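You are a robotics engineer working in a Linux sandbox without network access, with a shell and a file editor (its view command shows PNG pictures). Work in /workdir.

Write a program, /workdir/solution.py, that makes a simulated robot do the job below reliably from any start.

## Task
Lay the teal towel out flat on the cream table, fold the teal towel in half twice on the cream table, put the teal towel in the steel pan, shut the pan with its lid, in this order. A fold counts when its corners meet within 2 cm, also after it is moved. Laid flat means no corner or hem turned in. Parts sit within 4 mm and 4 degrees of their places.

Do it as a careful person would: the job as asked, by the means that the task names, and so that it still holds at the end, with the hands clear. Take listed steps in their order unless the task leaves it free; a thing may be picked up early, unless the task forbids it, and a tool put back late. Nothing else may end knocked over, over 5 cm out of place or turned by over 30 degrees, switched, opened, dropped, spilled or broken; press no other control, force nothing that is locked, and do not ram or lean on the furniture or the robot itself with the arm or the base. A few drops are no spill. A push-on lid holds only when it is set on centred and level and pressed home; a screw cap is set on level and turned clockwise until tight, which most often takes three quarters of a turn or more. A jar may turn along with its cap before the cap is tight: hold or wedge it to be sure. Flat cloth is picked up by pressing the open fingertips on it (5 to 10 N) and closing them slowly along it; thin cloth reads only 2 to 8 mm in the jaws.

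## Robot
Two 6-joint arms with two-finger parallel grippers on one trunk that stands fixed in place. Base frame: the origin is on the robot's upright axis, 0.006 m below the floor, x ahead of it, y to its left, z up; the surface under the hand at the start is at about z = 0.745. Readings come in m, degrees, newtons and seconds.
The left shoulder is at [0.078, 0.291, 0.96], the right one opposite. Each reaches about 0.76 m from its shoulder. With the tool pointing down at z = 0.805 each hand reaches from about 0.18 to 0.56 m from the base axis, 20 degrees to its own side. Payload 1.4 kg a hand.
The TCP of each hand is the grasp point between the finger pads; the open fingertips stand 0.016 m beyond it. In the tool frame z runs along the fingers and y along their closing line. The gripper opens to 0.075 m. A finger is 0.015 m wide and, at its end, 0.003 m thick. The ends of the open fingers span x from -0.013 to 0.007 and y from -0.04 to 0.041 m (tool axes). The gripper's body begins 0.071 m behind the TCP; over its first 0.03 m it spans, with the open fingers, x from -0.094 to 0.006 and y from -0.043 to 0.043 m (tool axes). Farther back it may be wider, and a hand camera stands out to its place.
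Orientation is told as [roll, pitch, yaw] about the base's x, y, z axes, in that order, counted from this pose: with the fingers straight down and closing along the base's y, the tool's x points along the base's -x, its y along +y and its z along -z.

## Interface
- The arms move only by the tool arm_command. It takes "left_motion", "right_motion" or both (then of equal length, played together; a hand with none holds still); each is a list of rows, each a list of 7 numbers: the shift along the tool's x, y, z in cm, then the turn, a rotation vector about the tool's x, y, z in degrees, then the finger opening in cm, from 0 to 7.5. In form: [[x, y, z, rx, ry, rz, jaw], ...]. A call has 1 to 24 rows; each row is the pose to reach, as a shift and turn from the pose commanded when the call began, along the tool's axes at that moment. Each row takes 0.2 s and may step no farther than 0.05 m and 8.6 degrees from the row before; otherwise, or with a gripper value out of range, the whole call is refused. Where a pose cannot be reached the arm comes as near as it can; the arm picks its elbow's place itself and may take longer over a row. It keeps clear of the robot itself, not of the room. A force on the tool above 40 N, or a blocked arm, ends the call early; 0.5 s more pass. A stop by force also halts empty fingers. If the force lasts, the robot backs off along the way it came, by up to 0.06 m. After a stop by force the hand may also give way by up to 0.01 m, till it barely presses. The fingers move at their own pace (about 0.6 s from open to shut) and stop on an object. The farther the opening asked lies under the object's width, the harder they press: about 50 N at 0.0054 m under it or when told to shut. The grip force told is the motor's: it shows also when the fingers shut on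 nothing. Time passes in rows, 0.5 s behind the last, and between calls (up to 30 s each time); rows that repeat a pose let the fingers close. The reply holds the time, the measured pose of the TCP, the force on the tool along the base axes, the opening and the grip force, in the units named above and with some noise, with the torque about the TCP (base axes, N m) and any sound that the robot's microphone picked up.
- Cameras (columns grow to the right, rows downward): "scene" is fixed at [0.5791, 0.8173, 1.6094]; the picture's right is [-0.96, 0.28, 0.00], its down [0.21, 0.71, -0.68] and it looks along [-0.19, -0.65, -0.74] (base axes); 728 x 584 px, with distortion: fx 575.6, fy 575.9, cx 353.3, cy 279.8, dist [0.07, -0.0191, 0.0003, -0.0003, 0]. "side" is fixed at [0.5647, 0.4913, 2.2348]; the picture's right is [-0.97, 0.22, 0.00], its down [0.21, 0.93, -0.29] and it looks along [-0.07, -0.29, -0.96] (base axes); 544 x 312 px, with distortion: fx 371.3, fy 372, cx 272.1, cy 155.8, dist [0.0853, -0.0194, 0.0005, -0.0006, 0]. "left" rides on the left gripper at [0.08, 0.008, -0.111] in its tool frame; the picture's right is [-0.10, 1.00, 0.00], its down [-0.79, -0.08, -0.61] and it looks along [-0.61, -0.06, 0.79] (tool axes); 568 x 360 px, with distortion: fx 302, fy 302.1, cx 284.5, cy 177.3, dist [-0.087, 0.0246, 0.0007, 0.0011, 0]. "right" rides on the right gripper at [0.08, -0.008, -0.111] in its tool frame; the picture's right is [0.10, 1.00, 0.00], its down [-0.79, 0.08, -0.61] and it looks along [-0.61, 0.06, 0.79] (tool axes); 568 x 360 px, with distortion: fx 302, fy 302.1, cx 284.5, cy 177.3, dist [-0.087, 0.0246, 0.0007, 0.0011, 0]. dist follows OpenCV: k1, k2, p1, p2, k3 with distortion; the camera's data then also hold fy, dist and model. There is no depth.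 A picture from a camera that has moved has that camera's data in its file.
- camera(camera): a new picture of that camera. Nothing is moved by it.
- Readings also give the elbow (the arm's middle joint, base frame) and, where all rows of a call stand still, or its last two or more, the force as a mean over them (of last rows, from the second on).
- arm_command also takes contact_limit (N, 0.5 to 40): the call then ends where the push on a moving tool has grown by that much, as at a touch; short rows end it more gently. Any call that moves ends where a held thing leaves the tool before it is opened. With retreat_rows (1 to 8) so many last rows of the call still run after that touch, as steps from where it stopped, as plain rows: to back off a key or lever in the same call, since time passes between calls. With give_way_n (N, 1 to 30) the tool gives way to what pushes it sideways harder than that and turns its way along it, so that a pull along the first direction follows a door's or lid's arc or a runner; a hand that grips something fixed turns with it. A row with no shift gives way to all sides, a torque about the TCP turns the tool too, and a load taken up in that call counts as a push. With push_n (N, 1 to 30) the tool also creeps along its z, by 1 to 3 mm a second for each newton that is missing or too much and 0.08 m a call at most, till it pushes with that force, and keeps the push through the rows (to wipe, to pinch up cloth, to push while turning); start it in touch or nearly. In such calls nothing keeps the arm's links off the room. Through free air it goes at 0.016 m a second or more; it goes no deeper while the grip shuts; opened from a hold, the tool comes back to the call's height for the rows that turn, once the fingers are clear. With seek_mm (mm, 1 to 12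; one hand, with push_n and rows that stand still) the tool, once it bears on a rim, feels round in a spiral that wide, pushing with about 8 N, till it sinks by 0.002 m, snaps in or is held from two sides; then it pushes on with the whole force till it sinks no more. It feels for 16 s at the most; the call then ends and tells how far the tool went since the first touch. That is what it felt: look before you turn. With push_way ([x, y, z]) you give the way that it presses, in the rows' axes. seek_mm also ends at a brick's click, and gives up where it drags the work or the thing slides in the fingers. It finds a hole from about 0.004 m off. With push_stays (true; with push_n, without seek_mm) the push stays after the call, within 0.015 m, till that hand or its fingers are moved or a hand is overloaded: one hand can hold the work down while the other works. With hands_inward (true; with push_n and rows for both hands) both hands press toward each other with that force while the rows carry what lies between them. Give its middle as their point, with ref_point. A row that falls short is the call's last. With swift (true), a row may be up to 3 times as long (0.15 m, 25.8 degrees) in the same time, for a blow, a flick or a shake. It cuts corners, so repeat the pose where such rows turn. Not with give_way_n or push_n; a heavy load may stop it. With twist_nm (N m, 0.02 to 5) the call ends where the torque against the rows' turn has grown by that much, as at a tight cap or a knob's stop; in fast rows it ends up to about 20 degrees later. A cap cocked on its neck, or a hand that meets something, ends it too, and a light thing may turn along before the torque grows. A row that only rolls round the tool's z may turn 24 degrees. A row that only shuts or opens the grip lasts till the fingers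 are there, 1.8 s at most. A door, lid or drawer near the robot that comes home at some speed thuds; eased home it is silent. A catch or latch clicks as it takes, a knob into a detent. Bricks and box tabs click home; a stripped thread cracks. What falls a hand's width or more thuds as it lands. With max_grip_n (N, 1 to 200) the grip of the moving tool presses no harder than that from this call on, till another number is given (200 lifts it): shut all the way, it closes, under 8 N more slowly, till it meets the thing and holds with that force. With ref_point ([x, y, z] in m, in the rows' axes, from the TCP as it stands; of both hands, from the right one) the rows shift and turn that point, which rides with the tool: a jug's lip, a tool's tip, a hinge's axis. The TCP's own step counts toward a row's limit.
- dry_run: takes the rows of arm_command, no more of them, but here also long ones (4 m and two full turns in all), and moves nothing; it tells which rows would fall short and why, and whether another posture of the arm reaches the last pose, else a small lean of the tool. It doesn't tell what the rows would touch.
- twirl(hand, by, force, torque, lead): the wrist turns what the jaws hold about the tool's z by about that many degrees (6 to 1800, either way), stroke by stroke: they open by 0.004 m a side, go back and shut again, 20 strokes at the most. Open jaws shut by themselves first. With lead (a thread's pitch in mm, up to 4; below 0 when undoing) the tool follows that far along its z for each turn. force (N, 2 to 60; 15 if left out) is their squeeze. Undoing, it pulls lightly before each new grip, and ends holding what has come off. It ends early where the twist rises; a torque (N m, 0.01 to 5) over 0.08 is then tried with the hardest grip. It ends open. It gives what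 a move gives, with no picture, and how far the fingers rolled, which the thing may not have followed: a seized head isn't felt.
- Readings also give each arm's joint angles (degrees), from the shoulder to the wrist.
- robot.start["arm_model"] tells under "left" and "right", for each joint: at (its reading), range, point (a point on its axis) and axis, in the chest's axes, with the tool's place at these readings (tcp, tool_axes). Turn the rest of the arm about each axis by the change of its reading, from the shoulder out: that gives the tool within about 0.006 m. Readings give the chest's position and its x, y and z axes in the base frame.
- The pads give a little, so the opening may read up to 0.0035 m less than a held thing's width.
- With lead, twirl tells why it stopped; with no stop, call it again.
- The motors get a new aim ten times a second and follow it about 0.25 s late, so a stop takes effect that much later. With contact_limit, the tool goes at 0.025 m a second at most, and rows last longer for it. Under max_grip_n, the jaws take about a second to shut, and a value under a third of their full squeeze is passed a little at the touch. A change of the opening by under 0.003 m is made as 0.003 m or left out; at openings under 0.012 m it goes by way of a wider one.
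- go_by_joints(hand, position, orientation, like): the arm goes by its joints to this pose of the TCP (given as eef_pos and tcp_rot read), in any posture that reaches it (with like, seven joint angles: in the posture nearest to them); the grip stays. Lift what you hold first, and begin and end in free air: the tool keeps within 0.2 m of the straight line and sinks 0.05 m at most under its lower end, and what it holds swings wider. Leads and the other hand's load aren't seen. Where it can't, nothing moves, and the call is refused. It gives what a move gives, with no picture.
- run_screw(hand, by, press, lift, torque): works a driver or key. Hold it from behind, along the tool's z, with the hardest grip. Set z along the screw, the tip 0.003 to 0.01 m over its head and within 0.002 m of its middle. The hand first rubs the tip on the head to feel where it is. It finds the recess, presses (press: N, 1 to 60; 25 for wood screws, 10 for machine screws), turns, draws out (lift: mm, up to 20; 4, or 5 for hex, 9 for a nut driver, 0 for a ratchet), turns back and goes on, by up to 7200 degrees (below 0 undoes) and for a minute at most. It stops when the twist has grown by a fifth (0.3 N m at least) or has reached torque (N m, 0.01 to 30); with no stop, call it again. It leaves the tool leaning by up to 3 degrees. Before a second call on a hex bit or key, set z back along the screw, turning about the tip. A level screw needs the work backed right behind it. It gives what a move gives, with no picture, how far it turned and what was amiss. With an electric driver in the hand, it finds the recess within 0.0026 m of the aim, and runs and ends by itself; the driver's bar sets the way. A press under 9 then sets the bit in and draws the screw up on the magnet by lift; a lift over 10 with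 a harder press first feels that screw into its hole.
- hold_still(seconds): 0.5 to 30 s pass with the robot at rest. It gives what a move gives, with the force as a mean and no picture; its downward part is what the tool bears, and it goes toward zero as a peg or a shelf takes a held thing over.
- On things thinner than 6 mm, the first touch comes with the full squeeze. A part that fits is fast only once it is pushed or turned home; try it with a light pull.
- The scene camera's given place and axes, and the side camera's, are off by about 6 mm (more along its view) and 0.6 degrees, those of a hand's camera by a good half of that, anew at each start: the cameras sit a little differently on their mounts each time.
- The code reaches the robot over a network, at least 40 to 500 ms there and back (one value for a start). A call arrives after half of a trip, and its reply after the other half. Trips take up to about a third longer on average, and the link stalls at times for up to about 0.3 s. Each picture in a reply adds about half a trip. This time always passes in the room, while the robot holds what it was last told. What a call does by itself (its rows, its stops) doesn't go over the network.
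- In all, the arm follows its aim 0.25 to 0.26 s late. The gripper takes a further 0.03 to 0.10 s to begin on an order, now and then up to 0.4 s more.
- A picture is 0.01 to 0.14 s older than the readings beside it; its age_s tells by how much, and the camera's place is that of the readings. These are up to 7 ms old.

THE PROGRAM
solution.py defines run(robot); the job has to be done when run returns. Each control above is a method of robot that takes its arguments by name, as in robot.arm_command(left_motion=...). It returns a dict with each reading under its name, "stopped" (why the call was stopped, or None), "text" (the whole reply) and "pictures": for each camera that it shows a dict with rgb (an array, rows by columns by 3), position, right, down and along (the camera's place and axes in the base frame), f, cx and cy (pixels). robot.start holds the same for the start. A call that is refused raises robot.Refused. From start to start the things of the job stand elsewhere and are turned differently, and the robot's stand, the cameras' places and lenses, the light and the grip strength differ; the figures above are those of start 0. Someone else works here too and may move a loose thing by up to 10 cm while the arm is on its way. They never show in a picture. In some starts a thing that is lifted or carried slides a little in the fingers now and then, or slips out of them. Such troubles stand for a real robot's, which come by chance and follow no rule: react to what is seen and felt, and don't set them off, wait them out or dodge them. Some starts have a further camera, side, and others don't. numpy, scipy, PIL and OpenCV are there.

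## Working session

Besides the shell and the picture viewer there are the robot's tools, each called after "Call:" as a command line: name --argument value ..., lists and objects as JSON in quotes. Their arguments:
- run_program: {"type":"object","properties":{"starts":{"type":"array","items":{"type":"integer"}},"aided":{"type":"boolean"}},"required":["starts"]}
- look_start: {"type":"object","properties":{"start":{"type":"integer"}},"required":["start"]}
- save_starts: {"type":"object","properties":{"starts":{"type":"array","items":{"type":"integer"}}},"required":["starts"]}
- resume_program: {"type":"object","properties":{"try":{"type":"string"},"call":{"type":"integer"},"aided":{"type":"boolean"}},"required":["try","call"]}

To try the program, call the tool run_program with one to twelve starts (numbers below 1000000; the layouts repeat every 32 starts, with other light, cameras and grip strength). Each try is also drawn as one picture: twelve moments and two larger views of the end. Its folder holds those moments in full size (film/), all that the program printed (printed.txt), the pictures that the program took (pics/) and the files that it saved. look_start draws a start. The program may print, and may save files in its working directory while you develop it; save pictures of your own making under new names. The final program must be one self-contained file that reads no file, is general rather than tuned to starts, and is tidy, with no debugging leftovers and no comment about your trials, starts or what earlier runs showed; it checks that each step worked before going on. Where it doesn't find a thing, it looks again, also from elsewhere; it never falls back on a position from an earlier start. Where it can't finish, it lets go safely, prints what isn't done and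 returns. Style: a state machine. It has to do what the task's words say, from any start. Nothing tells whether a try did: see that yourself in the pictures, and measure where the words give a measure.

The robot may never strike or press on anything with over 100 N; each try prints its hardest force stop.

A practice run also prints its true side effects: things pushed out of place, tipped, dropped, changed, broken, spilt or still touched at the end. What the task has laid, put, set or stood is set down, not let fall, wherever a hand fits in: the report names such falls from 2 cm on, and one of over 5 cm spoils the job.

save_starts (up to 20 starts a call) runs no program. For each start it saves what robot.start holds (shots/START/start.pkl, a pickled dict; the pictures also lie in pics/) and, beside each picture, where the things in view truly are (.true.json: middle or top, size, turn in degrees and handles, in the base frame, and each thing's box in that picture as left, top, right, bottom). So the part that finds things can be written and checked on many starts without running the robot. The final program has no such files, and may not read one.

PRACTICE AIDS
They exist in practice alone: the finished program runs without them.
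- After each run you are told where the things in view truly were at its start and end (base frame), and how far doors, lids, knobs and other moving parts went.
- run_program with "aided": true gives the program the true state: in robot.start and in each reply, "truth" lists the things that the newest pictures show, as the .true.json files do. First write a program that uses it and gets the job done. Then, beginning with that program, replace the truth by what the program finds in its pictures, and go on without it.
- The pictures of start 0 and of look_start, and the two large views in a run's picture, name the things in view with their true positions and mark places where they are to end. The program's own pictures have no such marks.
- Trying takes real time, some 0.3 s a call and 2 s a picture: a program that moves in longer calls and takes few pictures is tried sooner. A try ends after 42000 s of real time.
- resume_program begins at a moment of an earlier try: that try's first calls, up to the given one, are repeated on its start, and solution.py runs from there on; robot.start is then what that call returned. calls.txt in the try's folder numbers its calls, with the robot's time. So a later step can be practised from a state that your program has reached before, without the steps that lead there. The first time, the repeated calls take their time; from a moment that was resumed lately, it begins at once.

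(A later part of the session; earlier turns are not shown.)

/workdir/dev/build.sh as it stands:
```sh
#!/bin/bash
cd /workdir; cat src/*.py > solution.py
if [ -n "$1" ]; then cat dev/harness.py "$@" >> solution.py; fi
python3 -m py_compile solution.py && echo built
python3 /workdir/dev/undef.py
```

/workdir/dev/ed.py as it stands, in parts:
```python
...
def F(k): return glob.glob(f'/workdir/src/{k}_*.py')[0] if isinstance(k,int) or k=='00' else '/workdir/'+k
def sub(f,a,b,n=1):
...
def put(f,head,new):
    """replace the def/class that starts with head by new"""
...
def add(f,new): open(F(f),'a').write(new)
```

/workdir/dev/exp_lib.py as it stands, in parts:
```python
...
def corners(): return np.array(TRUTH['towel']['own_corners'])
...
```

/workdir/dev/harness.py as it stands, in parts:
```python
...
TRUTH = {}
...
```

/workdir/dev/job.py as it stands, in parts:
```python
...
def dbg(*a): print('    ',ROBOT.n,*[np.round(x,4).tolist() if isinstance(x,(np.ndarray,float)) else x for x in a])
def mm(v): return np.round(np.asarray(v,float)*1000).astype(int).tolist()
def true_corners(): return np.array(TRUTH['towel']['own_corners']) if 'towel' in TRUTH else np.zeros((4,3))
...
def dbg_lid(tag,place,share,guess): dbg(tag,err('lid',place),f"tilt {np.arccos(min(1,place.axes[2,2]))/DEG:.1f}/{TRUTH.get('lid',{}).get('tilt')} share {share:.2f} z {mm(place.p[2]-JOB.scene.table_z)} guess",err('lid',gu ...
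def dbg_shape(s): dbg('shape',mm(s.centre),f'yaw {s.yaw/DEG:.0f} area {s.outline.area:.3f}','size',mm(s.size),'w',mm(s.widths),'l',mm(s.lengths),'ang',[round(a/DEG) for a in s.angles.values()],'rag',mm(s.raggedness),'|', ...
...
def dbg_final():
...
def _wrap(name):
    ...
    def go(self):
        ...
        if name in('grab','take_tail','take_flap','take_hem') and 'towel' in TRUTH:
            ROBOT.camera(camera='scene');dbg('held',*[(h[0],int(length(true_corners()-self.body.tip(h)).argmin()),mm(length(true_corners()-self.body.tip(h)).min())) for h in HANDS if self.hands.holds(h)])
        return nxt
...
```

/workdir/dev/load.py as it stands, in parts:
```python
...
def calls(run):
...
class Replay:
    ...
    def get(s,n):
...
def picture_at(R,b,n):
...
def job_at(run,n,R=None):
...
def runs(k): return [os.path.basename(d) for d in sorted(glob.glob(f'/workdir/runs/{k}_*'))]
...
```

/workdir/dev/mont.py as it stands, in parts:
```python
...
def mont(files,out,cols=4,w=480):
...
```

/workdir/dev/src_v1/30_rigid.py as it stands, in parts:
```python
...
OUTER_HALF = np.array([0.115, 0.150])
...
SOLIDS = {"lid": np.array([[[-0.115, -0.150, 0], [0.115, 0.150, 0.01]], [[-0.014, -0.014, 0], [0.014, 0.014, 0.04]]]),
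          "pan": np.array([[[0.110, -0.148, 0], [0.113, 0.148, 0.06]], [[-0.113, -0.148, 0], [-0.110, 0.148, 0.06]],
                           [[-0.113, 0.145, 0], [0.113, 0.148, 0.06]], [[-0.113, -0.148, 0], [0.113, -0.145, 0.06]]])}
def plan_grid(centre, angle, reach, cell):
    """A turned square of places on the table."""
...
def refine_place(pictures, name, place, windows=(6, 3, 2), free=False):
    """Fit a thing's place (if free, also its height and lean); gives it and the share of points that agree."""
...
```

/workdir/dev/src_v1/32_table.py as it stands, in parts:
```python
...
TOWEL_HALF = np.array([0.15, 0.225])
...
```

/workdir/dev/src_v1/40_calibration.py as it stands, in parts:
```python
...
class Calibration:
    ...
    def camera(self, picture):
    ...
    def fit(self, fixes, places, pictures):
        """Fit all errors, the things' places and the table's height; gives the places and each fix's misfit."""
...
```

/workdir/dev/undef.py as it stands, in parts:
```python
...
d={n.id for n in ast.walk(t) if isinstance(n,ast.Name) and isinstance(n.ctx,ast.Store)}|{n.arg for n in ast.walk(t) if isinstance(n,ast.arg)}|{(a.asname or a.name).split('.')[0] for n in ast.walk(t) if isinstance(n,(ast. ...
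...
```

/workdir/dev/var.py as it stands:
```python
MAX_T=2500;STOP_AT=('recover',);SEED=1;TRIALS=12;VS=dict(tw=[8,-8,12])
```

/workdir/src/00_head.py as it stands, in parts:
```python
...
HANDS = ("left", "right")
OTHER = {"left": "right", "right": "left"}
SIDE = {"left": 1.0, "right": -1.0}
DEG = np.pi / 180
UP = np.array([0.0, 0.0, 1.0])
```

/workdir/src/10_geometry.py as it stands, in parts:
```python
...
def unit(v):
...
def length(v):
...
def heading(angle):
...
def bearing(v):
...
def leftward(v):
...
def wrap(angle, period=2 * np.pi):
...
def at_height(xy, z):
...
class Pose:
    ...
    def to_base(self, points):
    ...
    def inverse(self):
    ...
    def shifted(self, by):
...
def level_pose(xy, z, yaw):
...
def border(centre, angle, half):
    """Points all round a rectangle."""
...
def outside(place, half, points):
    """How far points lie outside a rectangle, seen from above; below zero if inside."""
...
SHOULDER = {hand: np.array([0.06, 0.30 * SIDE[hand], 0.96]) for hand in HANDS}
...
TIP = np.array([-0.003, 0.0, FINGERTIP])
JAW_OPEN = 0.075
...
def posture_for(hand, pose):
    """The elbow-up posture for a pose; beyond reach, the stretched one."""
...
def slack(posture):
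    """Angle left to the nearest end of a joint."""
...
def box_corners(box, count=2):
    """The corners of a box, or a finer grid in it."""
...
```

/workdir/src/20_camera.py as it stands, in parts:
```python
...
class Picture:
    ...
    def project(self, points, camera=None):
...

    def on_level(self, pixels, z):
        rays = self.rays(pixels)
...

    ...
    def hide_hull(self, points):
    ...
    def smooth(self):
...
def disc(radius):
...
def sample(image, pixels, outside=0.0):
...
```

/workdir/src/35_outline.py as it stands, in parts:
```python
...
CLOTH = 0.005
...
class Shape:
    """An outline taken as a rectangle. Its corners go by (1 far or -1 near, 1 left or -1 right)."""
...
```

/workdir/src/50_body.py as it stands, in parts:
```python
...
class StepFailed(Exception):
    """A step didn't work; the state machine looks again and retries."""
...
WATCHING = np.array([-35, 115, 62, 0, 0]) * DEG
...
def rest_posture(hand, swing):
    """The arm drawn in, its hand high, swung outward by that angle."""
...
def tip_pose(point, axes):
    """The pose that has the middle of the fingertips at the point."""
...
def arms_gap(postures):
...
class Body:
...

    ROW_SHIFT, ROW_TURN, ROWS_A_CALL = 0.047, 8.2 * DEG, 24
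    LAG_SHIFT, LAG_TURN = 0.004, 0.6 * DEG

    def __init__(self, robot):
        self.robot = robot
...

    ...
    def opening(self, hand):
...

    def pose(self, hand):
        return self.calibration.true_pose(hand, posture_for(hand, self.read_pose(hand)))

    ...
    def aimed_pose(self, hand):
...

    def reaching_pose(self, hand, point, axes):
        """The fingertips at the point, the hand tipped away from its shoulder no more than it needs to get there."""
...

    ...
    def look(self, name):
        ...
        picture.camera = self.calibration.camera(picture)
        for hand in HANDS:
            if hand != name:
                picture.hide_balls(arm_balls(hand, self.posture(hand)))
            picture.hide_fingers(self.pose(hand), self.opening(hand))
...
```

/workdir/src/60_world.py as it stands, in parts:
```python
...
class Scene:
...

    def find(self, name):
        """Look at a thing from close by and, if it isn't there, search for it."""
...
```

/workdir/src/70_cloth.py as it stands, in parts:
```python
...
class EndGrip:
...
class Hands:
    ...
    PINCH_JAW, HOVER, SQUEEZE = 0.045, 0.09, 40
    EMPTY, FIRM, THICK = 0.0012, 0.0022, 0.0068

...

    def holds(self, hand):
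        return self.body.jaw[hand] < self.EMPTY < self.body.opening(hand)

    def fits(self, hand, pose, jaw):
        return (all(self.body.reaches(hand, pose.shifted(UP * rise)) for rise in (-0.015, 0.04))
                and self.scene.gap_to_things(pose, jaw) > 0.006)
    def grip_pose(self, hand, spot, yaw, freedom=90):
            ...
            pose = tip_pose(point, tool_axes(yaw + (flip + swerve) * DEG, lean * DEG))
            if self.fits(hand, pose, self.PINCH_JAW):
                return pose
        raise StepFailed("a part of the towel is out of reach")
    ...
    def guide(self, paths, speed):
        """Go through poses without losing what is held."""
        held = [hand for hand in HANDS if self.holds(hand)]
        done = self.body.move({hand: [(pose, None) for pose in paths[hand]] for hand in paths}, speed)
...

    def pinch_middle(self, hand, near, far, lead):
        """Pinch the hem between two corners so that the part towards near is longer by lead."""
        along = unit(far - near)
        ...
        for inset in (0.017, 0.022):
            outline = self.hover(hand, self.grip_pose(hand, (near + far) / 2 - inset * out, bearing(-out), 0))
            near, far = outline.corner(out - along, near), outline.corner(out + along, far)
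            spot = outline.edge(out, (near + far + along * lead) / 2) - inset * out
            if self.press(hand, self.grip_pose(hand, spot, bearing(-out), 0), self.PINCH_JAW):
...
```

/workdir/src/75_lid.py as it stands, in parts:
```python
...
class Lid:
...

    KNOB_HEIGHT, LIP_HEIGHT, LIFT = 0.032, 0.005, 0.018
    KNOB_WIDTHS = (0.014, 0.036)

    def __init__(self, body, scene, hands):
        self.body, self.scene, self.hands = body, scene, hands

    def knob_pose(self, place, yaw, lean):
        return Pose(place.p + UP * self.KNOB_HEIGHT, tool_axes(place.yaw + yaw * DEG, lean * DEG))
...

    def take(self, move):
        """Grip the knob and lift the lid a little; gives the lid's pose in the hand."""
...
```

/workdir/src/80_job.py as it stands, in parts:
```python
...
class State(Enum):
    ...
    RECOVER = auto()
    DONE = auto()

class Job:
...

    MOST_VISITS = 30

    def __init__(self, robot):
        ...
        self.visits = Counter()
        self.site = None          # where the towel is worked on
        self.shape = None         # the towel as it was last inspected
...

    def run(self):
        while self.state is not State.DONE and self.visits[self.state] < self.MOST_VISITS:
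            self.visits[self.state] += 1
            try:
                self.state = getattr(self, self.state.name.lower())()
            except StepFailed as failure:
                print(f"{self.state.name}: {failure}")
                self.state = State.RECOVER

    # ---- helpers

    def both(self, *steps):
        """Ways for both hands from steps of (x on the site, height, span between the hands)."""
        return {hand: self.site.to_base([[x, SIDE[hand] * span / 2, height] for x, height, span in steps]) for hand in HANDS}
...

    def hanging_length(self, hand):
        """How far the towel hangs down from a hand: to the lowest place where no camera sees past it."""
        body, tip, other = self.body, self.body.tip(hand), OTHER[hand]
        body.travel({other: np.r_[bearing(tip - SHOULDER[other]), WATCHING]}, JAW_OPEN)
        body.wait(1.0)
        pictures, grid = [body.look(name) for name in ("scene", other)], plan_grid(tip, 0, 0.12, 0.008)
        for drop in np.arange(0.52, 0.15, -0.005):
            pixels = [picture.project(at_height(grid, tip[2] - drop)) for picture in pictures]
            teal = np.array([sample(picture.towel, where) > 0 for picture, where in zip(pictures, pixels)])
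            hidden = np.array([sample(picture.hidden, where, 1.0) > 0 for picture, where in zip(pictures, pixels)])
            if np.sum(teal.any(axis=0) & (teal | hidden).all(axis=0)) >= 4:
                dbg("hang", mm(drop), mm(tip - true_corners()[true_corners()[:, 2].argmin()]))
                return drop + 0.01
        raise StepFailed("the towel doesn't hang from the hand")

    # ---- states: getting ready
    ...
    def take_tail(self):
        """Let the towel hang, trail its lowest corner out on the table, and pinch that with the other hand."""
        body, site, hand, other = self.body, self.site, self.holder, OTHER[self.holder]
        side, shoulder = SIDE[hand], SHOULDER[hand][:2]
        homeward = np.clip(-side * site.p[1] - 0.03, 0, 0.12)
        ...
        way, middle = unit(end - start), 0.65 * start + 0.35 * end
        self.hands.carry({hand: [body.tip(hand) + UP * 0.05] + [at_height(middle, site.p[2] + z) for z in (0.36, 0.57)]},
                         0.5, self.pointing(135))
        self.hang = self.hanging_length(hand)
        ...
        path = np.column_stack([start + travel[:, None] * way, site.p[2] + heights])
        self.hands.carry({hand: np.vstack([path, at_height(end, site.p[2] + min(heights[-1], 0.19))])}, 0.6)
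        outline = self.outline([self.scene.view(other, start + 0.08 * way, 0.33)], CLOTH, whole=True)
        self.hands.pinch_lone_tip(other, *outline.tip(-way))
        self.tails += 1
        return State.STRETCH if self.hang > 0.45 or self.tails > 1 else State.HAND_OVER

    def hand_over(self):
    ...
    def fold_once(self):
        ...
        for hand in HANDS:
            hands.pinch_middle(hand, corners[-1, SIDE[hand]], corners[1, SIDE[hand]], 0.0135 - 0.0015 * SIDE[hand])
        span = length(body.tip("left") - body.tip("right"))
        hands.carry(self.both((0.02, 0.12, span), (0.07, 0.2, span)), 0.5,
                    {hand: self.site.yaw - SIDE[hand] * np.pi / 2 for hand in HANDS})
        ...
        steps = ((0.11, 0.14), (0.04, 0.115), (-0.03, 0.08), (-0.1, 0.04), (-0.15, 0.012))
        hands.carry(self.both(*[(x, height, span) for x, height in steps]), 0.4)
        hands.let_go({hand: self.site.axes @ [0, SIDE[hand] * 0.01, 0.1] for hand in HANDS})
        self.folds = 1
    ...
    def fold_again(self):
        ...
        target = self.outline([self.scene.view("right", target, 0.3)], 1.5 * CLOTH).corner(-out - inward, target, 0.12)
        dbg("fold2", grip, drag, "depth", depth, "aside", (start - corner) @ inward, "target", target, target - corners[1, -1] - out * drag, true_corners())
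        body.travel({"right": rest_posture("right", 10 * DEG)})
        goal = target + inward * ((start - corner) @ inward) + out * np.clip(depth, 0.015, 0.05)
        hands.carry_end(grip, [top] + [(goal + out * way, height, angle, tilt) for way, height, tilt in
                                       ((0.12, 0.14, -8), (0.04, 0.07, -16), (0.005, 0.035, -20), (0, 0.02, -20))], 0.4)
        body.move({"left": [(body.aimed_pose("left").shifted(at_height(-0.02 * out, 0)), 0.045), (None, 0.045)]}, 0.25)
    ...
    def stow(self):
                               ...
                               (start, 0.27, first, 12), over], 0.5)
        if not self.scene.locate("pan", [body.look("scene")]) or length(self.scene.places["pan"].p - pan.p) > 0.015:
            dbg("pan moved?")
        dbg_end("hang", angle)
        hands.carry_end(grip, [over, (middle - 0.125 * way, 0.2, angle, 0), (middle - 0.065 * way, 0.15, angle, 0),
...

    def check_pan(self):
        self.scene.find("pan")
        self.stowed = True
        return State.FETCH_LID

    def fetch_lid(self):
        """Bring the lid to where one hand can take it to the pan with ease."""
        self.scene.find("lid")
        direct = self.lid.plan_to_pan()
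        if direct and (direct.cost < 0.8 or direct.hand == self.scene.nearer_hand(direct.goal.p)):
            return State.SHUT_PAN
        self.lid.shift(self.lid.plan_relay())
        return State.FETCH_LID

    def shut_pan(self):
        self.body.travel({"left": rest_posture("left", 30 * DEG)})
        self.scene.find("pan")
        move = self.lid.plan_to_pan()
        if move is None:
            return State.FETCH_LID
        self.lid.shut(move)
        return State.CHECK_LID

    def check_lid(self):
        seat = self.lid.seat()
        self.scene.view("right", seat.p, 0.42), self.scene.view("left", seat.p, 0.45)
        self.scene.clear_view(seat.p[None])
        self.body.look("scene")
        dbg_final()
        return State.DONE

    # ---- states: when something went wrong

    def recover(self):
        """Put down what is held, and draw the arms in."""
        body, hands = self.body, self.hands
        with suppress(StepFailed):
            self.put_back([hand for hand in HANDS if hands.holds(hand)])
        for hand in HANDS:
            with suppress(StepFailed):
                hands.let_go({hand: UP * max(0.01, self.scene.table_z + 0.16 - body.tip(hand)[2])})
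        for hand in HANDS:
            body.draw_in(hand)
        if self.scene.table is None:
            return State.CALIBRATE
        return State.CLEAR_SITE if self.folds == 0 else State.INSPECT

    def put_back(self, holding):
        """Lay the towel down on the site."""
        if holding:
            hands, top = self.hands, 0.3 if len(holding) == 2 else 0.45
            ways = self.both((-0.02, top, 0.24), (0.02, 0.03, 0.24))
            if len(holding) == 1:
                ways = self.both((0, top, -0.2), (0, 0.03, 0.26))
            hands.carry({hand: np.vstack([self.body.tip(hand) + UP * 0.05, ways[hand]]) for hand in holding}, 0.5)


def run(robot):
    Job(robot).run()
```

```bash
cd /workdir && python3 - <<'E'
exec(open('/workdir/dev/load.py').read())
for run in runs('037')+runs('039'):
    C=calls(run);last={};o=[]
    for n,(nm,kw,r) in enumerate(C):
        for x in r.get('truth') or []:
            k=x['name'].split()[-1]
            if 'centre' in x and (k=='pan' or n<36 or k=='lid' and 60<n<600):
                c=np.array(x['centre'])
                if k in last and length(c-last[k])>.01:o.append((n,k,np.round(c-last[k],3).tolist()))
                last[k]=c
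    if o:print(run,o[:6])
E
grep -B2 -A2 'moved 4[78]' runs/037_start31/log.txt | cut -c1-170
```

```text
037_start31 [(17, 'towel', [-0.001, 0.02, 0.0]), (19, 'towel', [-0.002, 0.189, 0.053]), (25, 'pan', [0.152, 0.015, 0.0]), (26, 'pan', [-0.031, -0.002, 0.0]), (27, 'pan', [-0.049, -0.004, 0.0]), (28, 'towel', [0.003, 0.013, -0.047])]
039_start0 [(61, 'lid', [-0.086, 0.189, 0.0])]
039_start10 [(61, 'lid', [-0.161, 0.142, 0.0])]
039_start12 [(61, 'lid', [0.003, 0.142, 0.0])]
039_start13 [(61, 'lid', [-0.072, 0.184, 0.0])]
039_start17 [(61, 'lid', [-0.197, 0.185, 0.0])]
039_start20 [(61, 'lid', [0.064, 0.16, 0.0])]
039_start23 [(61, 'lid', [0.0, 0.102, 0.0])]
039_start24 [(61, 'lid', [-0.092, 0.171, 0.0])]
039_start27 [(61, 'lid', [-0.089, 0.064, 0.0])]
039_start31 [(61, 'lid', [-0.054, 0.165, 0.0])]
039_start5 [(61, 'lid', [-0.157, 0.161, 0.0])]
039_start7 [(61, 'lid', [-0.009, 0.142, 0.0])]
27 t472 RECOVER [4.0]
32 t486 INSPECT 
     34 locate scene True 0.73 moved 47 pan err [-4, 0, 1] -0.3
     38 shape [355, 261] yaw -1 area 0.054 size [151, 385] w [119, 145] l [368, 356] ang [131, 143, 96, 108] rag 14 | gaps [9, 3, 4] [-11, 36, 12] at [[432, 80, 6], [401,
38 t501 GRAB 
--
379 t1166 RECOVER [4.0]
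384 t1180 INSPECT 
     386 locate scene True 0.86 moved 48 pan err [-3, 0, 1] -0.3
     390 shape [351, 269] yaw 1 area 0.055 size [153, 411] w [95, 148] l [386, 360] ang [105, 170, 93, 103] rag 26 | gaps [15, -24, 5] [10, 1, 5] at [[423, 372, 67], [433
390 t1195 GRAB 
```

```bash
cd /workdir && cat > dev/t25.py <<'E'
exec(open('/workdir/dev/load.py').read())
ims=[]
for run in runs('039'):
    txt=open(f'/workdir/runs/{run}/log.txt').read();R=None
    for m in re.finditer(r'(\d+) shape .*GAP (\d+) (.*) at.*\n(\d+) t',txt):
        n=int(m.group(4))
        if n==int(m.group(1)):continue
        job,R=job_at(run,n-1,R)
        if R.c[n][0]!='camera':n-=1
        p=picture_at(R,job.body,n);c=np.array(R.truth['towel']['own_corners']);q=p.project(c).mean(0).astype(int)
        im=np.pad(p.rgb,((99,99),(99,99),(0,0)))[q[1]+99-75:q[1]+99+45,q[0]+99-80:q[0]+99+80]
        ims.append((f'{run[9:]} {n} {m.group(2)}',cv2.convertScaleAbs(im[...,::-1],alpha=1.5)));print(run[9:],n,m.group(2),m.group(3))
mont(ims[:12],'/workdir/dev/t.png',4,400)
E
python3 dev/t25.py | head -12
```

```text
10 667 15 [[6, 2, 5], [-2, 1, 13], [1, -8, 20], [-5, 6, 24]]
12 881 24 [[5, -5, 3], [-11, -3, 9], [-2, -6, 13], [8, 12, 19]]
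17 278 21 [[4, -3, 2], [-10, -2, 8], [-3, -4, 13], [9, 8, 16]]
23 485 16 [[5, 0, 2], [-3, -8, 6], [2, 0, 12], [-4, 8, 20]]
23 750 15 [[5, -1, 1], [-4, -5, 6], [5, -2, 12], [-6, 9, 23]]
23 800 14 [[-1, 1, 5], [-6, -1, 11], [1, -6, 13], [7, 5, 27]]
27 251 28 [[3, -4, 5], [-15, -7, 10], [9, -2, 17], [5, 12, 23]]
31 439 41 [[2, -5, 2], [-17, -17, 12], [11, 4, 14], [4, 18, 28]]
5 607 12 [[-2, -4, 2], [0, 0, 7], [2, -4, 13], [-1, 8, 24]]
```

View /workdir/dev/t.png

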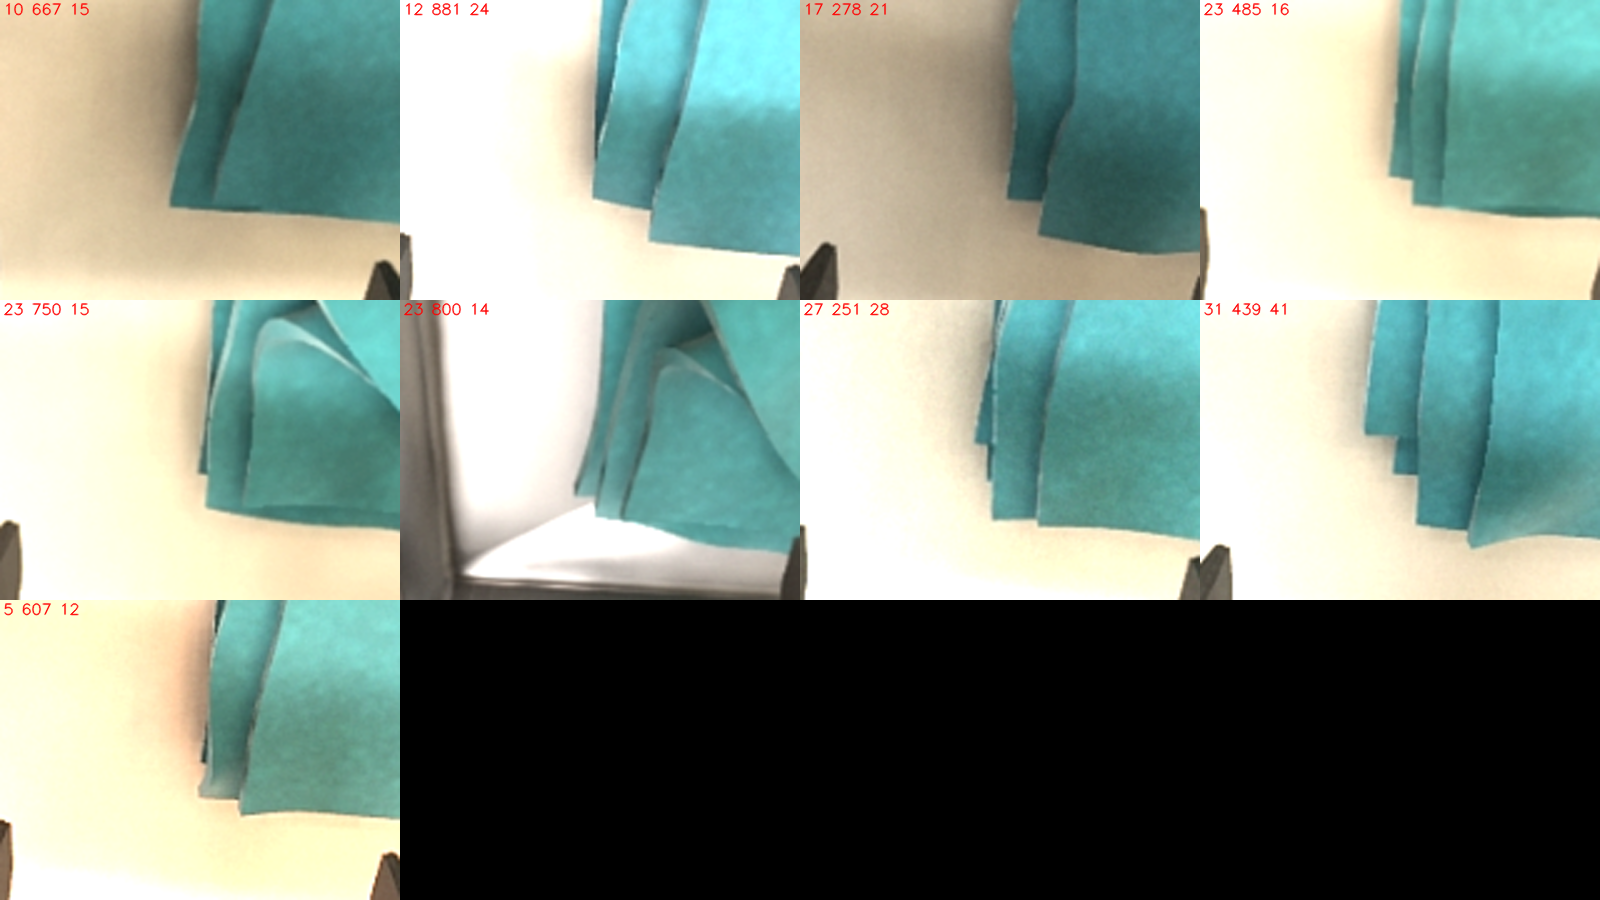

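```bash
cd /workdir && python3 - <<'E'
exec(open('/workdir/dev/load.py').read())
job,R=job_at('039_start20',382);self=job;c=job.shape.corners;print(job.site.p,job.site.yaw/DEG,c,[(k,p.p,p.yaw/DEG) for k,p in job.scene.places.items()])
out=unit(c[1,1]-c[1,-1]);z,inward=job.scene.table_z,leftward(out)
left_end, right_end = (self.shape.corners[1, j] + inward * EndGrip.FROM_CORNER for j in (1, -1))
for lean in np.array([-10,0,10,20,30])*DEG:
    grip, next_grip = EndGrip("left", lean), EndGrip("right", lean)
    print(lean/DEG,[(job.body.reaches('left',p),round(job.scene.gap_to_things(p,JAW_OPEN),3)) for p in grip.closing(left_end,out,z)],
      ''.join('.LRB'[self.hands.fits("left", tip_pose(at_height(right_end + out * d, z + 0.02), grip.axes(bearing(out), -20)), 0.045)+2*all(self.hands.fits("right", pose, JAW_OPEN) for pose in next_grip.closing(right_end + out * d, -out, z))] for d in np.arange(0,.36,.01)))
E
cat dev/t7.py; grep -h ' site ' runs/039*/log.txt | awk '{print $3,$4,$5,$8}' | sort | uniq | tr '\n' ';'
```

```text
[0.42  0.19  0.733] 0.0 {(1, 1): array([0.394, 0.424]), (-1, 1): array([0.262, 0.42 ]), (-1, -1): array([ 0.273, -0.019]), (1, -1): array([ 0.411, -0.017])} [('lid', array([0.383, 0.574, 0.733]), np.float64(98.98656994350364)), ('pan', array([ 0.57 , -0.221,  0.733]), np.float64(1.7221765287849313))]
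-10.0 [(np.True_, np.float64(0.003)), (np.True_, np.float64(-0.005))] .RRRRRRBBBBBBBBBLLLLLLLLLLLLLLLLLLLL
0.0 [(np.True_, np.float64(0.002)), (np.True_, np.float64(-0.003))] RRBBBBBBBBBBBBBBBBBBBLLLLLLLLLLLLLLL
10.0 [(np.True_, np.float64(0.002)), (np.True_, np.float64(-0.002))] BBBBBBBBBBBBBBBBBBBBBBBBLLLLLLLLLLLL
20.0 [(np.True_, np.float64(0.002)), (np.True_, np.float64(-0.003))] BBBBBBBBBBBBBBBBBBBBBBBBBBBLLLLLLLLL
29.999999999999996 [(np.False_, np.float64(0.001)), (np.False_, np.float64(-0.004))] BBBBBBBBBBBBBBBBBBBBBBBBBBBBBLLLLLLL
exec(open('/workdir/dev/t6.py').read().replace("__name__=='__main__'","0"))
ims=[]
class O: pass
for s in range(32):
    d,T=shot(s);z=T['table']['top'][2];sc=Scene(None);sc.table_z=z;sc.table=level_pose(T['table']['top'],z,(T['table']['yaw']+90)*DEG)
    sc.places={n:level_pose(T[n]['centre'],z,T[n]['yaw']*DEG) for n in('lid','pan')}
    t0=time.time();site=choose_site(sc.table,sc.places['pan']);t1=time.time();L=Lid(None,sc,None);o=O();o.cells=np.array(T['towel']['corners'])[:,:2]
    m=L.plan_parking(site,o);t2=time.time();im,P=canvas(T);cv2.polylines(im,[P(rectangle(site.p,site.yaw,TOWEL_HALF))],True,(0,90,0),2)
    if m: cv2.polylines(im,[P(rectangle(m.goal.p,m.goal.yaw,OUTER_HALF))],True,(255,0,255),2);sc.places['lid']=m.goal
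    txt=[m and round(m.cost,1),'again' if L.plan_parking(site,o) else '']
    for k in range(3):
        m=L.plan_to_pan()
        if m: txt+=['pan',m.hand,round(m.cost,1),round(np.arccos(-m.grip.axes[2,2])/DEG)];break
        m=L.plan_relay();txt+=['relay',m.hand,round(m.cost,1)];sc.places['lid']=m.goal;cv2.polylines(im,[P(rectangle(m.goal.p,m.goal.yaw,OUTER_HALF))],True,(255,255,255),1)
    print(s,site.p[:2],round(site.yaw/DEG),*txt,f'{t1-t0:.1f} {t2-t1:.1f} {time.time()-t2:.1f}');ims.append((str(s),im))
mont(ims,'/workdir/dev/t.png',7,270)
[420, -10] 0 34;[420, -10] 0 36;[420, -90] 0 69;[420, -90] 0 70;[420, 0] 0 58;[420, 0] 0 59;[420, 110] 0 60;[420, 110] 0 63;[420, 110] 0 94;[420, 120] 0 84;[420, 120] 0 85;[420, 160] 0 85;[420, 160] 0 87;[420, 190] 0 26;[420, 190] 0 27;[420, 190] 0 28;[420, 20] 0 107;[420, 20] 0 110;[420, 30] 0 54;[420, 70] 0 65;[420, 70] 0 69;[460, 100] -5 116;[460, 100] -5 117;[470, 70] -5 114;[470, 70] -5 116;
```

```bash
cd /workdir && rm -rf dev/src_v2 && cp -r src dev/src_v2 && python3 - <<'E'
exec(open('/workdir/dev/ed.py').read())
# --- body
sub(50,'''    def pose(self, hand):
''','''    def holds(self, hand):
        return self.jaw[hand] < self.EMPTY < self.opening(hand)

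    def pose(self, hand):
''')
sub(50,'''    LAG_SHIFT, LAG_TURN = 0.004, 0.6 * DEG
''','''    LAG_SHIFT, LAG_TURN = 0.004, 0.6 * DEG
    EMPTY = 0.0012
''')
sub(50,'''            for hand in HANDS:
                self.follow(self.route({hand: rest_posture(hand, 10 * DEG)}) or [], None, speed)
''','''            for hand in itertools.filterfalse(self.holds, HANDS):
                self.follow(self.route({hand: rest_posture(hand, 10 * DEG)}) or [], None, speed)
''')
sub(50,'''    def reaching_pose(''','''    def has_room(self, hand, pose):
        """Clear of the other arm, unless that one is free to make way."""
        other = OTHER[hand]
        return not self.holds(other) or arms_gap({hand: posture_for(hand, pose), other: self.aimed_posture(other)}) > 0.02

    def reaching_pose(''')
put(70,'def holds','')
sub(70,'EMPTY, FIRM, THICK = 0.0012, 0.0022, 0.0068','FIRM, THICK = 0.0022, 0.0068')
sub(70,'self.holds(hand)','self.body.holds(hand)',9)
sub(70,'not all(self.body.holds(hand) for hand in HANDS)','not all(map(body.holds, HANDS))')
sub(70,'''            if self.fits(hand, pose, self.PINCH_JAW):
                return pose''','''            if self.fits(hand, pose, self.PINCH_JAW) and all(
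                    self.body.has_room(hand, pose.shifted(-back * pose.axes[:, 2])) for back in (0, self.HOVER)):
                return pose''')
put(20,'def on_level','')
# --- job
put(80,'def both','''
    def both(self, *steps, aside=0.0):
        """Ways for both hands from steps of (x on the site, height, span between the hands)."""
        return {hand: self.site.to_base([[x, aside + SIDE[hand] * span / 2, height] for x, height, span in steps])
                for hand in HANDS}
''')
put(80,'def hanging_length','''
    def hanging_length(self, hand):
        """How far the towel hangs down from a hand, as the other hand sees it; the scene camera adds depth."""
        body, tip, other = self.body, self.body.tip(hand), OTHER[hand]
        body.travel({other: np.r_[bearing(tip - SHOULDER[other]), WATCHING]}, JAW_OPEN)
        body.wait(1.0)
        pictures, grid = [body.look(name) for name in ("scene", other)], plan_grid(tip, 0, 0.12, 0.008)
        depth = (grid - tip[:2]) @ unit((tip - pictures[1].camera.p)[:2])
        for drop in np.arange(0.52, 0.15, -0.005):
            afar, close = (sample(p.towel, p.project(at_height(grid, tip[2] - drop))) > 0 for p in pictures)
            if np.sum(close & (afar & (depth < 0.06) | (np.abs(depth + 0.03) < 0.01))) >= 4:
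                dbg("hang", mm(drop), mm(tip - true_corners()[true_corners()[:, 2].argmin()]))
                return max(drop, self.LEAST_HANG)
        return self.LEAST_HANG
''')
sub(80,'    MOST_VISITS = 30\n','    MOST_VISITS = 40\n    LEAST_HANG, DIAGONAL_HANG = 0.27, 0.445\n')
sub(80,'''        outline = self.outline([self.scene.view(other, start + 0.08 * way, 0.33)], CLOTH, whole=True)
        self.hands.pinch_lone_tip(other, *outline.tip(-way))
        self.tails += 1
        return State.STRETCH if self.hang > 0.45 or self.tails > 1 else State.HAND_OVER
''','''
        def tail():
            return self.outline([self.scene.view(other, start + 0.08 * way, 0.33)], CLOTH, whole=True).tip(-way)

        self.tails += 1
        if self.hang > self.DIAGONAL_HANG or self.tails > 1:
            tip, out = tail()
            if length(tip - end) > 0.27:
                hands.pinch_lone_tip(other, tip, out)
                return State.STRETCH
        hands.carry({hand: [at_height(end + 0.02 * way, site.p[2] + 0.035)]})
        hands.let_go({hand: UP * 0.12})
        body.travel({hand: rest_posture(hand, 15 * DEG)}, JAW_OPEN)
        hands.pinch_lone_tip(other, *tail())
        self.holder = other
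        return State.TAKE_TAIL
''')
sub(80,'''        body, site, hand, other = self.body, self.site, self.holder, OTHER[self.holder]
''','''        body, hands, site, hand, other = self.body, self.hands, self.site, self.holder, OTHER[self.holder]
''')
sub(80,'''        self.hands.carry({hand: [body.tip(hand) + UP * 0.05] + [at_height(middle, site.p[2] + z) for z in (0.36, 0.57)]},
                         0.5''','''        hands.carry({hand: [body.tip(hand) + UP * 0.05] + [at_height(middle, site.p[2] + z) for z in (0.36, 0.57)]},
                    0.5''')
sub(80,'        self.hands.carry({hand: np.vstack([path','        hands.carry({hand: np.vstack([path')
sub(80,', 0.0135 - 0.0015 * SIDE[hand])',')')
sub(70,'def pinch_middle(self, hand, near, far, lead):','def pinch_middle(self, hand, near, far):')
sub(70,'"""Pinch the hem between two corners so that the part towards near is longer by lead."""','"""Pinch the hem halfway between two corners."""')
sub(70,'(near + far + along * lead) / 2','(near + far) / 2')
sub(80,'''        hands.carry(self.both((0.02, 0.12, span), (0.07, 0.2, span)), 0.5,''','''        room = {name: outside(place, OUTER_HALF, border(self.site.p, self.site.yaw, TOWEL_HALF)).min()
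                for name, place in self.scene.places.items()}
        aside = -max(0.0, min(0.065 - room["lid"], room["pan"] - 0.012))
        hands.carry(self.both((0.02, 0.12, span), (0.07, 0.2, span), aside=aside), 0.5,''')
sub(80,'''for x, height in steps]), 0.4)
        hands.let_go''','''for x, height in steps], aside=aside), 0.4)
        hands.let_go''')
sub(80,'''np.clip(depth, 0.015, 0.05)
''','''(np.clip(depth, 0.01, 0.04) - 0.008)
''')
sub(80,'((0.12, 0.14, -8), (0.04, 0.07, -16), (0.005, 0.035, -20), (0, 0.02, -20))','((0.128, 0.14, -8), (0.048, 0.07, -16), (0.013, 0.035, -20), (0, 0.02, -20))')
sub(80,'''        dbg("fold2", grip, drag, "depth", depth, "aside", (start - corner) @ inward, "target", target, target - corners[1, -1] - out * drag, true_corners())
''','''        dbg("fold2", round(grip.lean / DEG), drag, "depth", mm(depth), "aside", mm((start - corner) @ inward), "open", body.opening("left"))
''')
sub(80,'''        if not self.scene.locate("pan", [body.look("scene")]) or length(self.scene.places["pan"].p - pan.p) > 0.015:
            dbg("pan moved?")
''','''        if self.scene.has_moved("pan"):
            raise StepFailed("the pan has been moved")
''')
sub(60,'''    def find(self, name):''','''    def has_moved(self, name):
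        """Whether the scene camera shows a thing at another place than its last."""
        known = self.places[name]
        self.locate(name, [self.body.look("scene")])
        if length(self.places[name].p - known.p) < 0.015 and abs(wrap(self.places[name].yaw - known.yaw, np.pi)) < 4 * DEG:
            self.places[name] = known
        return self.places[name] is not known

    def find(self, name):''')
put(80,'def check_pan','''
    def check_pan(self):
        """All of the towel has to lie inside the pan, still folded."""
        pan = self.scene.find("pan")
        picture = self.scene.view("right", pan.p, 0.4)
        for wall in SOLIDS["pan"]:
            picture.hide_hull(pan.to_base(box_corners(wall + [[-0.003], [0.003]])))
        picture.towel &= ~picture.hidden
        outline = self.outline([picture], 3 * CLOTH)
        shape = Shape(outline, pan.yaw)
        dbg_shape(shape)
        self.stowed = outside(pan, OUTER_HALF, outline.cells).max() < 0 and 0.024 < outline.area < 0.038
        if self.stowed:
            return State.FETCH_LID
        self.folds = 0
        return State.INSPECT
''')
put(80,'def shut_pan','''
    def shut_pan(self):
        self.body.travel({"left": rest_posture("left", 30 * DEG)})
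        self.scene.find("pan")
        move = self.lid.plan_to_pan()
        if move is None:
            return State.FETCH_LID
        self.lid.shut(move)
        return State.CHECK_LID
''')
put(80,'def check_lid','''
    def check_lid(self):
        """The lid was felt to sink home; see that it has stayed there, and take the hands clear."""
        knob = self.lid.seat().p + UP * SOLIDS["lid"][1, 1, 2]
        seen, contrast = find_knob(self.scene.view("right", knob, 0.42), knob, 0.08)
        for hand in HANDS:
            self.body.draw_in(hand)
        dbg("knob", mm(seen - knob[:2]), contrast)
        dbg_final()
        return State.DONE if length(seen - knob[:2]) < 0.015 else State.FETCH_LID
''')
add(30,'''

def find_knob(picture, near, reach):
    """The darkest spot of the knob's size on the level of near, and how much it stands out."""
    grid = plan_grid(near, 0, reach, 0.001)
    plan = np.log(sample(picture.smooth.max(axis=2), picture.project(at_height(grid, near[2])), 255) + 8)
    ring = disc(27) - np.pad(disc(20), 7)
    score = cv2.filter2D(plan, -1, ring / ring.sum()) - cv2.filter2D(plan, -1, disc(13) / disc(13).sum())
    score[sample(cv2.dilate(picture.hidden, disc(8)), picture.project(at_height(grid, near[2])), 1.0) > 0] = 0
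    _, top, _, (column, row) = cv2.minMaxLoc(score)
    return grid[row, column], top
''')
put(80,'def recover','''
    def recover(self):
        """Put down what is held, draw the arms in, and go on from what has been done so far."""
        self.free_hands()
        if self.scene.table is None:
            return State.CALIBRATE
        if self.stowed:
            return State.FETCH_LID
        if len(self.failures) > 2 and len(set(self.failures[-3:])) == 1:
            self.folds = 0
        return State.CLEAR_SITE if self.folds == 0 else State.INSPECT

    def give_up(self):
        self.free_hands()
        steps = ("lay the towel out flat and fold it", "fold it again", "put it in the pan", "shut the pan")
        print("Not done: " + "; ".join(steps[self.folds + self.stowed:]))
        return State.DONE

    def free_hands(self):
        """First the empty hands, so that they are out of the way of the others."""
        body = self.body
        holding = [hand for hand in HANDS if body.holds(hand)]
        self.withdraw([hand for hand in HANDS if hand not in holding])
        with suppress(StepFailed):
            if holding and body.opening(holding[0]) > Lid.KNOB_WIDTHS[0]:
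                self.lid.put_back(holding[0])
            elif holding:
                self.put_back(holding)
        self.withdraw(holding)

    def withdraw(self, hands):
        for hand in hands:
            with suppress(StepFailed):
                self.hands.let_go({hand: UP * max(0.01, self.scene.table_z + 0.16 - self.body.tip(hand)[2])})
        for hand in hands:
            self.body.draw_in(hand)
''')
put(80,'def put_back','''
    def put_back(self, holding):
        """Lay the towel down on the site."""
        ways = self.both(*(((0, 0.45, -0.2), (0, 0.03, 0.26)) if len(holding) == 1 else
                           ((-0.02, 0.3, 0.24), (0.02, 0.03, 0.24))))
        self.hands.carry({hand: np.vstack([self.body.tip(hand) + UP * 0.05, ways[hand]]) for hand in holding}, 0.5)
''')
put(80,'def run(self)','''
    def run(self):
        while self.state is not State.DONE:
            self.visits[self.state] += 1
            if self.visits[self.state] > self.MOST_VISITS:
                self.state = State.GIVE_UP
            try:
                self.state = getattr(self, self.state.name.lower())()
            except StepFailed as failure:
                print(f"{self.state.name}: {failure}")
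                self.failures.append(self.state)
                self.state = State.RECOVER
''')
sub(80,'    DONE = auto()','    GIVE_UP = auto()\n    DONE = auto()')
sub(80,'''        self.site = None ''','''        self.failures = []        # the states that have failed, in their order
        self.site = None ''')
# --- lid
sub(75,'''    KNOB_HEIGHT, LIP_HEIGHT, LIFT = 0.032, 0.005, 0.018
    KNOB_WIDTHS = (0.014, 0.036)
''','''    KNOB_HEIGHT, LIP_HEIGHT, LOW, HIGH = 0.032, 0.008, 0.023, 0.085
    KNOB_WIDTHS = (0.022, 0.036)
''')
sub(75,'''        self.body, self.scene, self.hands = body, scene, hands
''','''        self.body, self.scene, self.hands = body, scene, hands
        self.held = None  # the lid's pose in the hand
''')
s=open(F(75)).read();s=s[:s.index('    def take(self')]
s+='''    def look_from_above(self, hand, grip, name, place):
        """A thing's place as seen from just above a grip on it, where the arm errs as it will at the grip."""
        body, known = self.body, self.scene.places[name]
        above = body.reaching_pose(hand, grip.to_base(TIP) + UP * 0.1, grip.axes)
        body.travel({hand: posture_for(hand, above), OTHER[hand]: rest_posture(OTHER[hand], 40 * DEG)}, JAW_OPEN)
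        if not self.scene.locate(name, [body.look(hand)]):
            self.scene.find(name)
            body.go_to(hand, above)
        seen = self.scene.places[name]
        if length(seen.p - known.p) > 0.02:
            raise StepFailed(f"the {name} has been moved")
        return level_pose(seen.p, place.p[2], place.yaw + wrap(seen.yaw - place.yaw, np.pi))

    def take(self, move):
        """Grip the knob and lift the lid a little."""
        body, hand, known = self.body, move.hand, self.scene.places["lid"]
        lid = self.look_from_above(hand, move.grip, "lid", known)
        body.sink(hand, move.grip.shifted(lid.p - known.p), 0.06, (0.045, 0.025, 0.01, 0.0))
        body.play({hand: [(None, 0.035), (None, 0.0), (None, 0.0)]}, max_grip_n=50)
        if not self.KNOB_WIDTHS[0] < body.opening(hand) < self.KNOB_WIDTHS[1]:
            self.release(hand)
            raise StepFailed("the fingers missed the lid's knob")
        self.held = body.pose(hand).inverse() @ lid
        self.held.p[1] = 0.0
        self.hands.guide({hand: [body.aimed_pose(hand).shifted(UP * self.LOW)]}, 0.3)

    def check_hold(self, hand):
        """See by the hand's camera whether the lid has turned in the fingers."""
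        picture, pose = self.body.look(hand), self.body.pose(hand)
        guess = pose @ self.held
        fits = [refine_place([picture], "lid", guess @ level_pose((0, 0), 0, twist * DEG), (14, 8, 4, 3), free=True)
                for twist in (0, -7, 7)]
        place, share = max(fits, key=lambda fit: fit[1])
        dbg_lid("in_hand", place, share, guess)
        if share > self.scene.LIKELY:
            self.held = self.held @ level_pose((0, 0), 0, wrap(place.yaw - guess.yaw))

    def swing(self, hand, goal, height):
        """Carry the lid level to over the goal, at that height over the table."""
        body, grip = self.body, self.held.inverse()
        start = body.aimed_pose(hand) @ self.held
        ends = [posture_for(hand, place @ grip) for place in (start, goal)]
        rough = (ends[1][0] - ends[1][5]) - (ends[0][0] - ends[0][5])
        twist = rough + wrap(goal.yaw - start.yaw - rough)
        poses = []
        for share in np.linspace(0, 1, 12):
            pose = level_pose(start.p + share * (goal.p - start.p), self.scene.table_z + height, start.yaw + share * twist) @ grip
            outward = unit(at_height(pose.p - SHOULDER[hand], 0))
            detours = (pose.shifted(outward * way) for way in sorted(np.arange(-0.1, 0.2, 0.01), key=abs))
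            poses.append(next((p for p in detours if body.reaches(hand, p)), pose))
        self.hands.guide({hand: poses}, 0.5)

    def release(self, hand):
        body = self.body
        body.play({hand: [(None, body.opening(hand) + 0.006), (None, 0.06), (None, 0.06)]})
        for rise in (0.05, 0.06):
            pose = body.aimed_pose(hand)
            body.move({hand: [(body.reaching_pose(hand, pose.to_base(TIP) + UP * rise, pose.axes), None)]}, 0.4)

    def set_down(self, hand, goal, height):
        self.swing(hand, goal, height)
        self.scene.places["lid"] = goal
        self.body.play({hand: [(goal.shifted(-0.003 * UP) @ self.held.inverse(), None)]}, 0.15)
        self.release(hand)

    def shift(self, move):
        """Move the lid to another place on the table."""
        self.take(move)
        self.set_down(move.hand, move.goal, self.LOW)

    def put_back(self, hand):
        if self.held is not None:
            self.set_down(hand, self.taken_from, self.HIGH)

    def bear_down(self, hand, force, strokes=((0, 0, 0),) * 3):
        """Push the lid down through strokes (x, y, twist); gives the height at which it ends."""
        pose = self.body.aimed_pose(hand)
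        rows = [(pose @ self.held @ level_pose((x, y), 0, twist) @ self.held.inverse(), None) for x, y, twist in strokes]
        self.body.play({hand: rows}, 0.1, push_n=force, push_way=(-pose.axes[2]).tolist())
        if not self.body.holds(hand):
            raise StepFailed("the lid slipped out of the fingers")
        return self.body.pose(hand).p[2]

    def shut(self, move):
        """Rest the lid askew on the rim to feel its height, then rub it round on the pan until its lip sinks in."""
        body, hand = self.body, move.hand
        seat = self.look_from_above(hand, move.goal @ self.scene.places["lid"].inverse() @ move.grip, "pan", move.goal)
        self.take(move)
        if self.scene.has_moved("pan"):
            raise StepFailed("the pan has been moved")
        self.swing(hand, seat, self.HIGH)
        askew = max((seat @ level_pose((0, 0), 0, twist * DEG) @ self.held.inverse() for twist in (-12, 12)),
                    key=lambda pose: slack(posture_for(hand, pose)))
        heights = self.LIP_HEIGHT + np.array([0.015, 0.007, 0.0])
        body.sink(hand, askew, None, heights)
        on_rim = self.bear_down(hand, 3)
        self.check_hold(hand)
        circle = [(*0.008 * heading(angle), 1.5 * DEG * np.sin(2 * angle)) for angle in np.arange(0, 361, 45) * DEG]
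        for offset in sorted(0.007 * np.array(list(itertools.product(range(-2, 3), repeat=2))), key=length):
            self.hands.ease_off(hand, on_rim + 0.015)
            body.sink(hand, seat @ level_pose(offset, 0, 0) @ self.held.inverse(), None, heights)
            self.bear_down(hand, 3)
            dbg_rel("try", offset, seat)
            sunk = on_rim - self.bear_down(hand, 3, circle + [(0, 0, 0)])
            dbg_rel("sunk", sunk, seat)
            if abs(sunk - self.LIP_HEIGHT) < 0.002:
                self.bear_down(hand, 15)
                self.bear_down(hand, 2)
                self.release(hand)
                return
        raise StepFailed("the lid didn't sink into the pan")
'''
s=s.replace('''        self.held = None  # the lid's pose in the hand
''','''        self.held = None        # the lid's pose in the hand
        self.taken_from = None  # where it lay when it was picked up
''').replace('''        self.held = body.pose(hand).inverse() @ lid
''','''        self.held, self.taken_from = body.pose(hand).inverse() @ lid, lid
''')
open(F(75),'w').write(s)
sub('dev/job.py','self.hands.holds(h)','self.body.holds(h)')
add('dev/job.py','''
def dbg_rel(tag,v,seat):
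    if 'lid' not in TRUTH: return dbg(tag,v)
    ROBOT.camera(camera='right');L,P=TRUTH['lid'],TRUTH['pan'];d=np.array(L['centre'])-P['centre']
    dbg(tag,v,f"{mm(d@seat.axes)} {wrap(L['yaw']-P['yaw'],180):.0f} t{L['tilt']}")
''')
E
echo "MAX_T=2500;STOP_AT=('recover',)
def tweak(j): j.failures=[];j.lid.held=None" > dev/var.py; dev/build.sh dev/var.py dev/snap.py dev/job.py
```

```text
built
undefined set() set() unused {'rays'}
```

Call:
resume_program --try "039_start10" --call 714 --aided true

```text
start 10: the program ran to its end; ended at 1429 s after 222 calls; force stops 0; side effects: towel lid is still touched; picture: runs/042_start10/film.png
truly, at the start (base frame, m): teal towel middle [0.51, 0.039, 0.767], its own corners [[0.606, 0.085, 0.748], [0.495, -0.044, 0.747], [0.572, -0.012, 0.768], [0.417, 0.159, 0.747]], 25% lying open; cream table top [0.615, 0.056, 0.744], turned -96.0 degrees; steel pan top [0.453, -0.368, 0.748], turned -48.0 degrees; steel pan middle [0.453, -0.368, 0.774], turned -48.0 degrees; clear pan lid middle [0.645, 0.416, 0.764], turned -63.0 degrees
truly, at the end (base frame, m): teal towel middle [0.481, -0.368, 0.76], its own corners [[0.433, -0.479, 0.751], [0.433, -0.475, 0.771], [0.434, -0.484, 0.766], [0.428, -0.477, 0.76]], 26% lying open; cream table top [0.615, 0.056, 0.744], turned -96.0 degrees; steel pan top [0.454, -0.367, 0.748], turned -48.0 degrees; steel pan middle [0.454, -0.367, 0.774], turned -48.0 degrees; clear pan lid middle [0.431, -0.366, 0.824], turned -47.0 degrees
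```

```bash
cd /workdir && d=$(ls -d runs/* | tail -1); echo $d; head -28 $d/log.txt | cut -c1-200
```

```text
runs/042_start10
1 t1161 SHUT_PAN 
     4 locate right True 0.62 moved 1 pan err [2, -1, -2] 0.4
     6 locate right True 0.54 moved 7 pan err [-2, -6, -2] 0.4
     8 locate right True 0.63 moved 6 lid err [4, -4, -2] -0.2
     22 in_hand lid err [0, -5, 1] 0.4 tilt 0.8/0 share 0.87 z 62 guess lid err [3, -7, -4] 0.3
     28 try [0.0, 0.0] [4, 4, 57] 0 t1
     30 sunk 0.0046 [9, 0, 46] -1 t2
     36 try [-0.007, 0.0] [-3, 3, 53] 1 t2
     38 sunk 0.0008 [-6, 5, 50] 0 t1
     44 try [0.0, -0.007] [3, -3, 51] 1 t0
     46 sunk 0.0048 [6, -1, 46] 0 t2
     52 try [0.0, 0.007] [3, 11, 54] 1 t2
     54 sunk 0.0044 [0, 15, 46] 0 t2
     60 try [0.007, 0.0] [10, 6, 53] 1 t2
     62 sunk 0.0045 [15, 0, 46] 0 t2
     68 try [-0.007, -0.007] [-5, -4, 55] 1 t2
     70 sunk 0.0047 [-7, 1, 46] 0 t2
     76 try [-0.007, 0.007] [-3, 13, 52] 1 t1
     78 sunk 0.0044 [-1, 17, 46] 1 t2
     84 try [0.007, -0.007] [8, -2, 51] 1 t1
     86 sunk 0.0008 [10, -7, 50] 1 t0
     92 try [0.007, 0.007] [12, 11, 51] 1 t1
     94 sunk 0.0007 [11, 9, 50] 1 t0
     100 try [-0.014, 0.0] [-11, 3, 53] 1 t1
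     102 sunk 0.0007 [-13, 6, 50] 1 t1
     108 try [0.0, -0.014] [2, -8, 51] 2 t1
     110 sunk 0.0011 [5, -14, 50] 1 t0
     116 try [0.0, 0.014] [5, 19, 51] 2 t1
```

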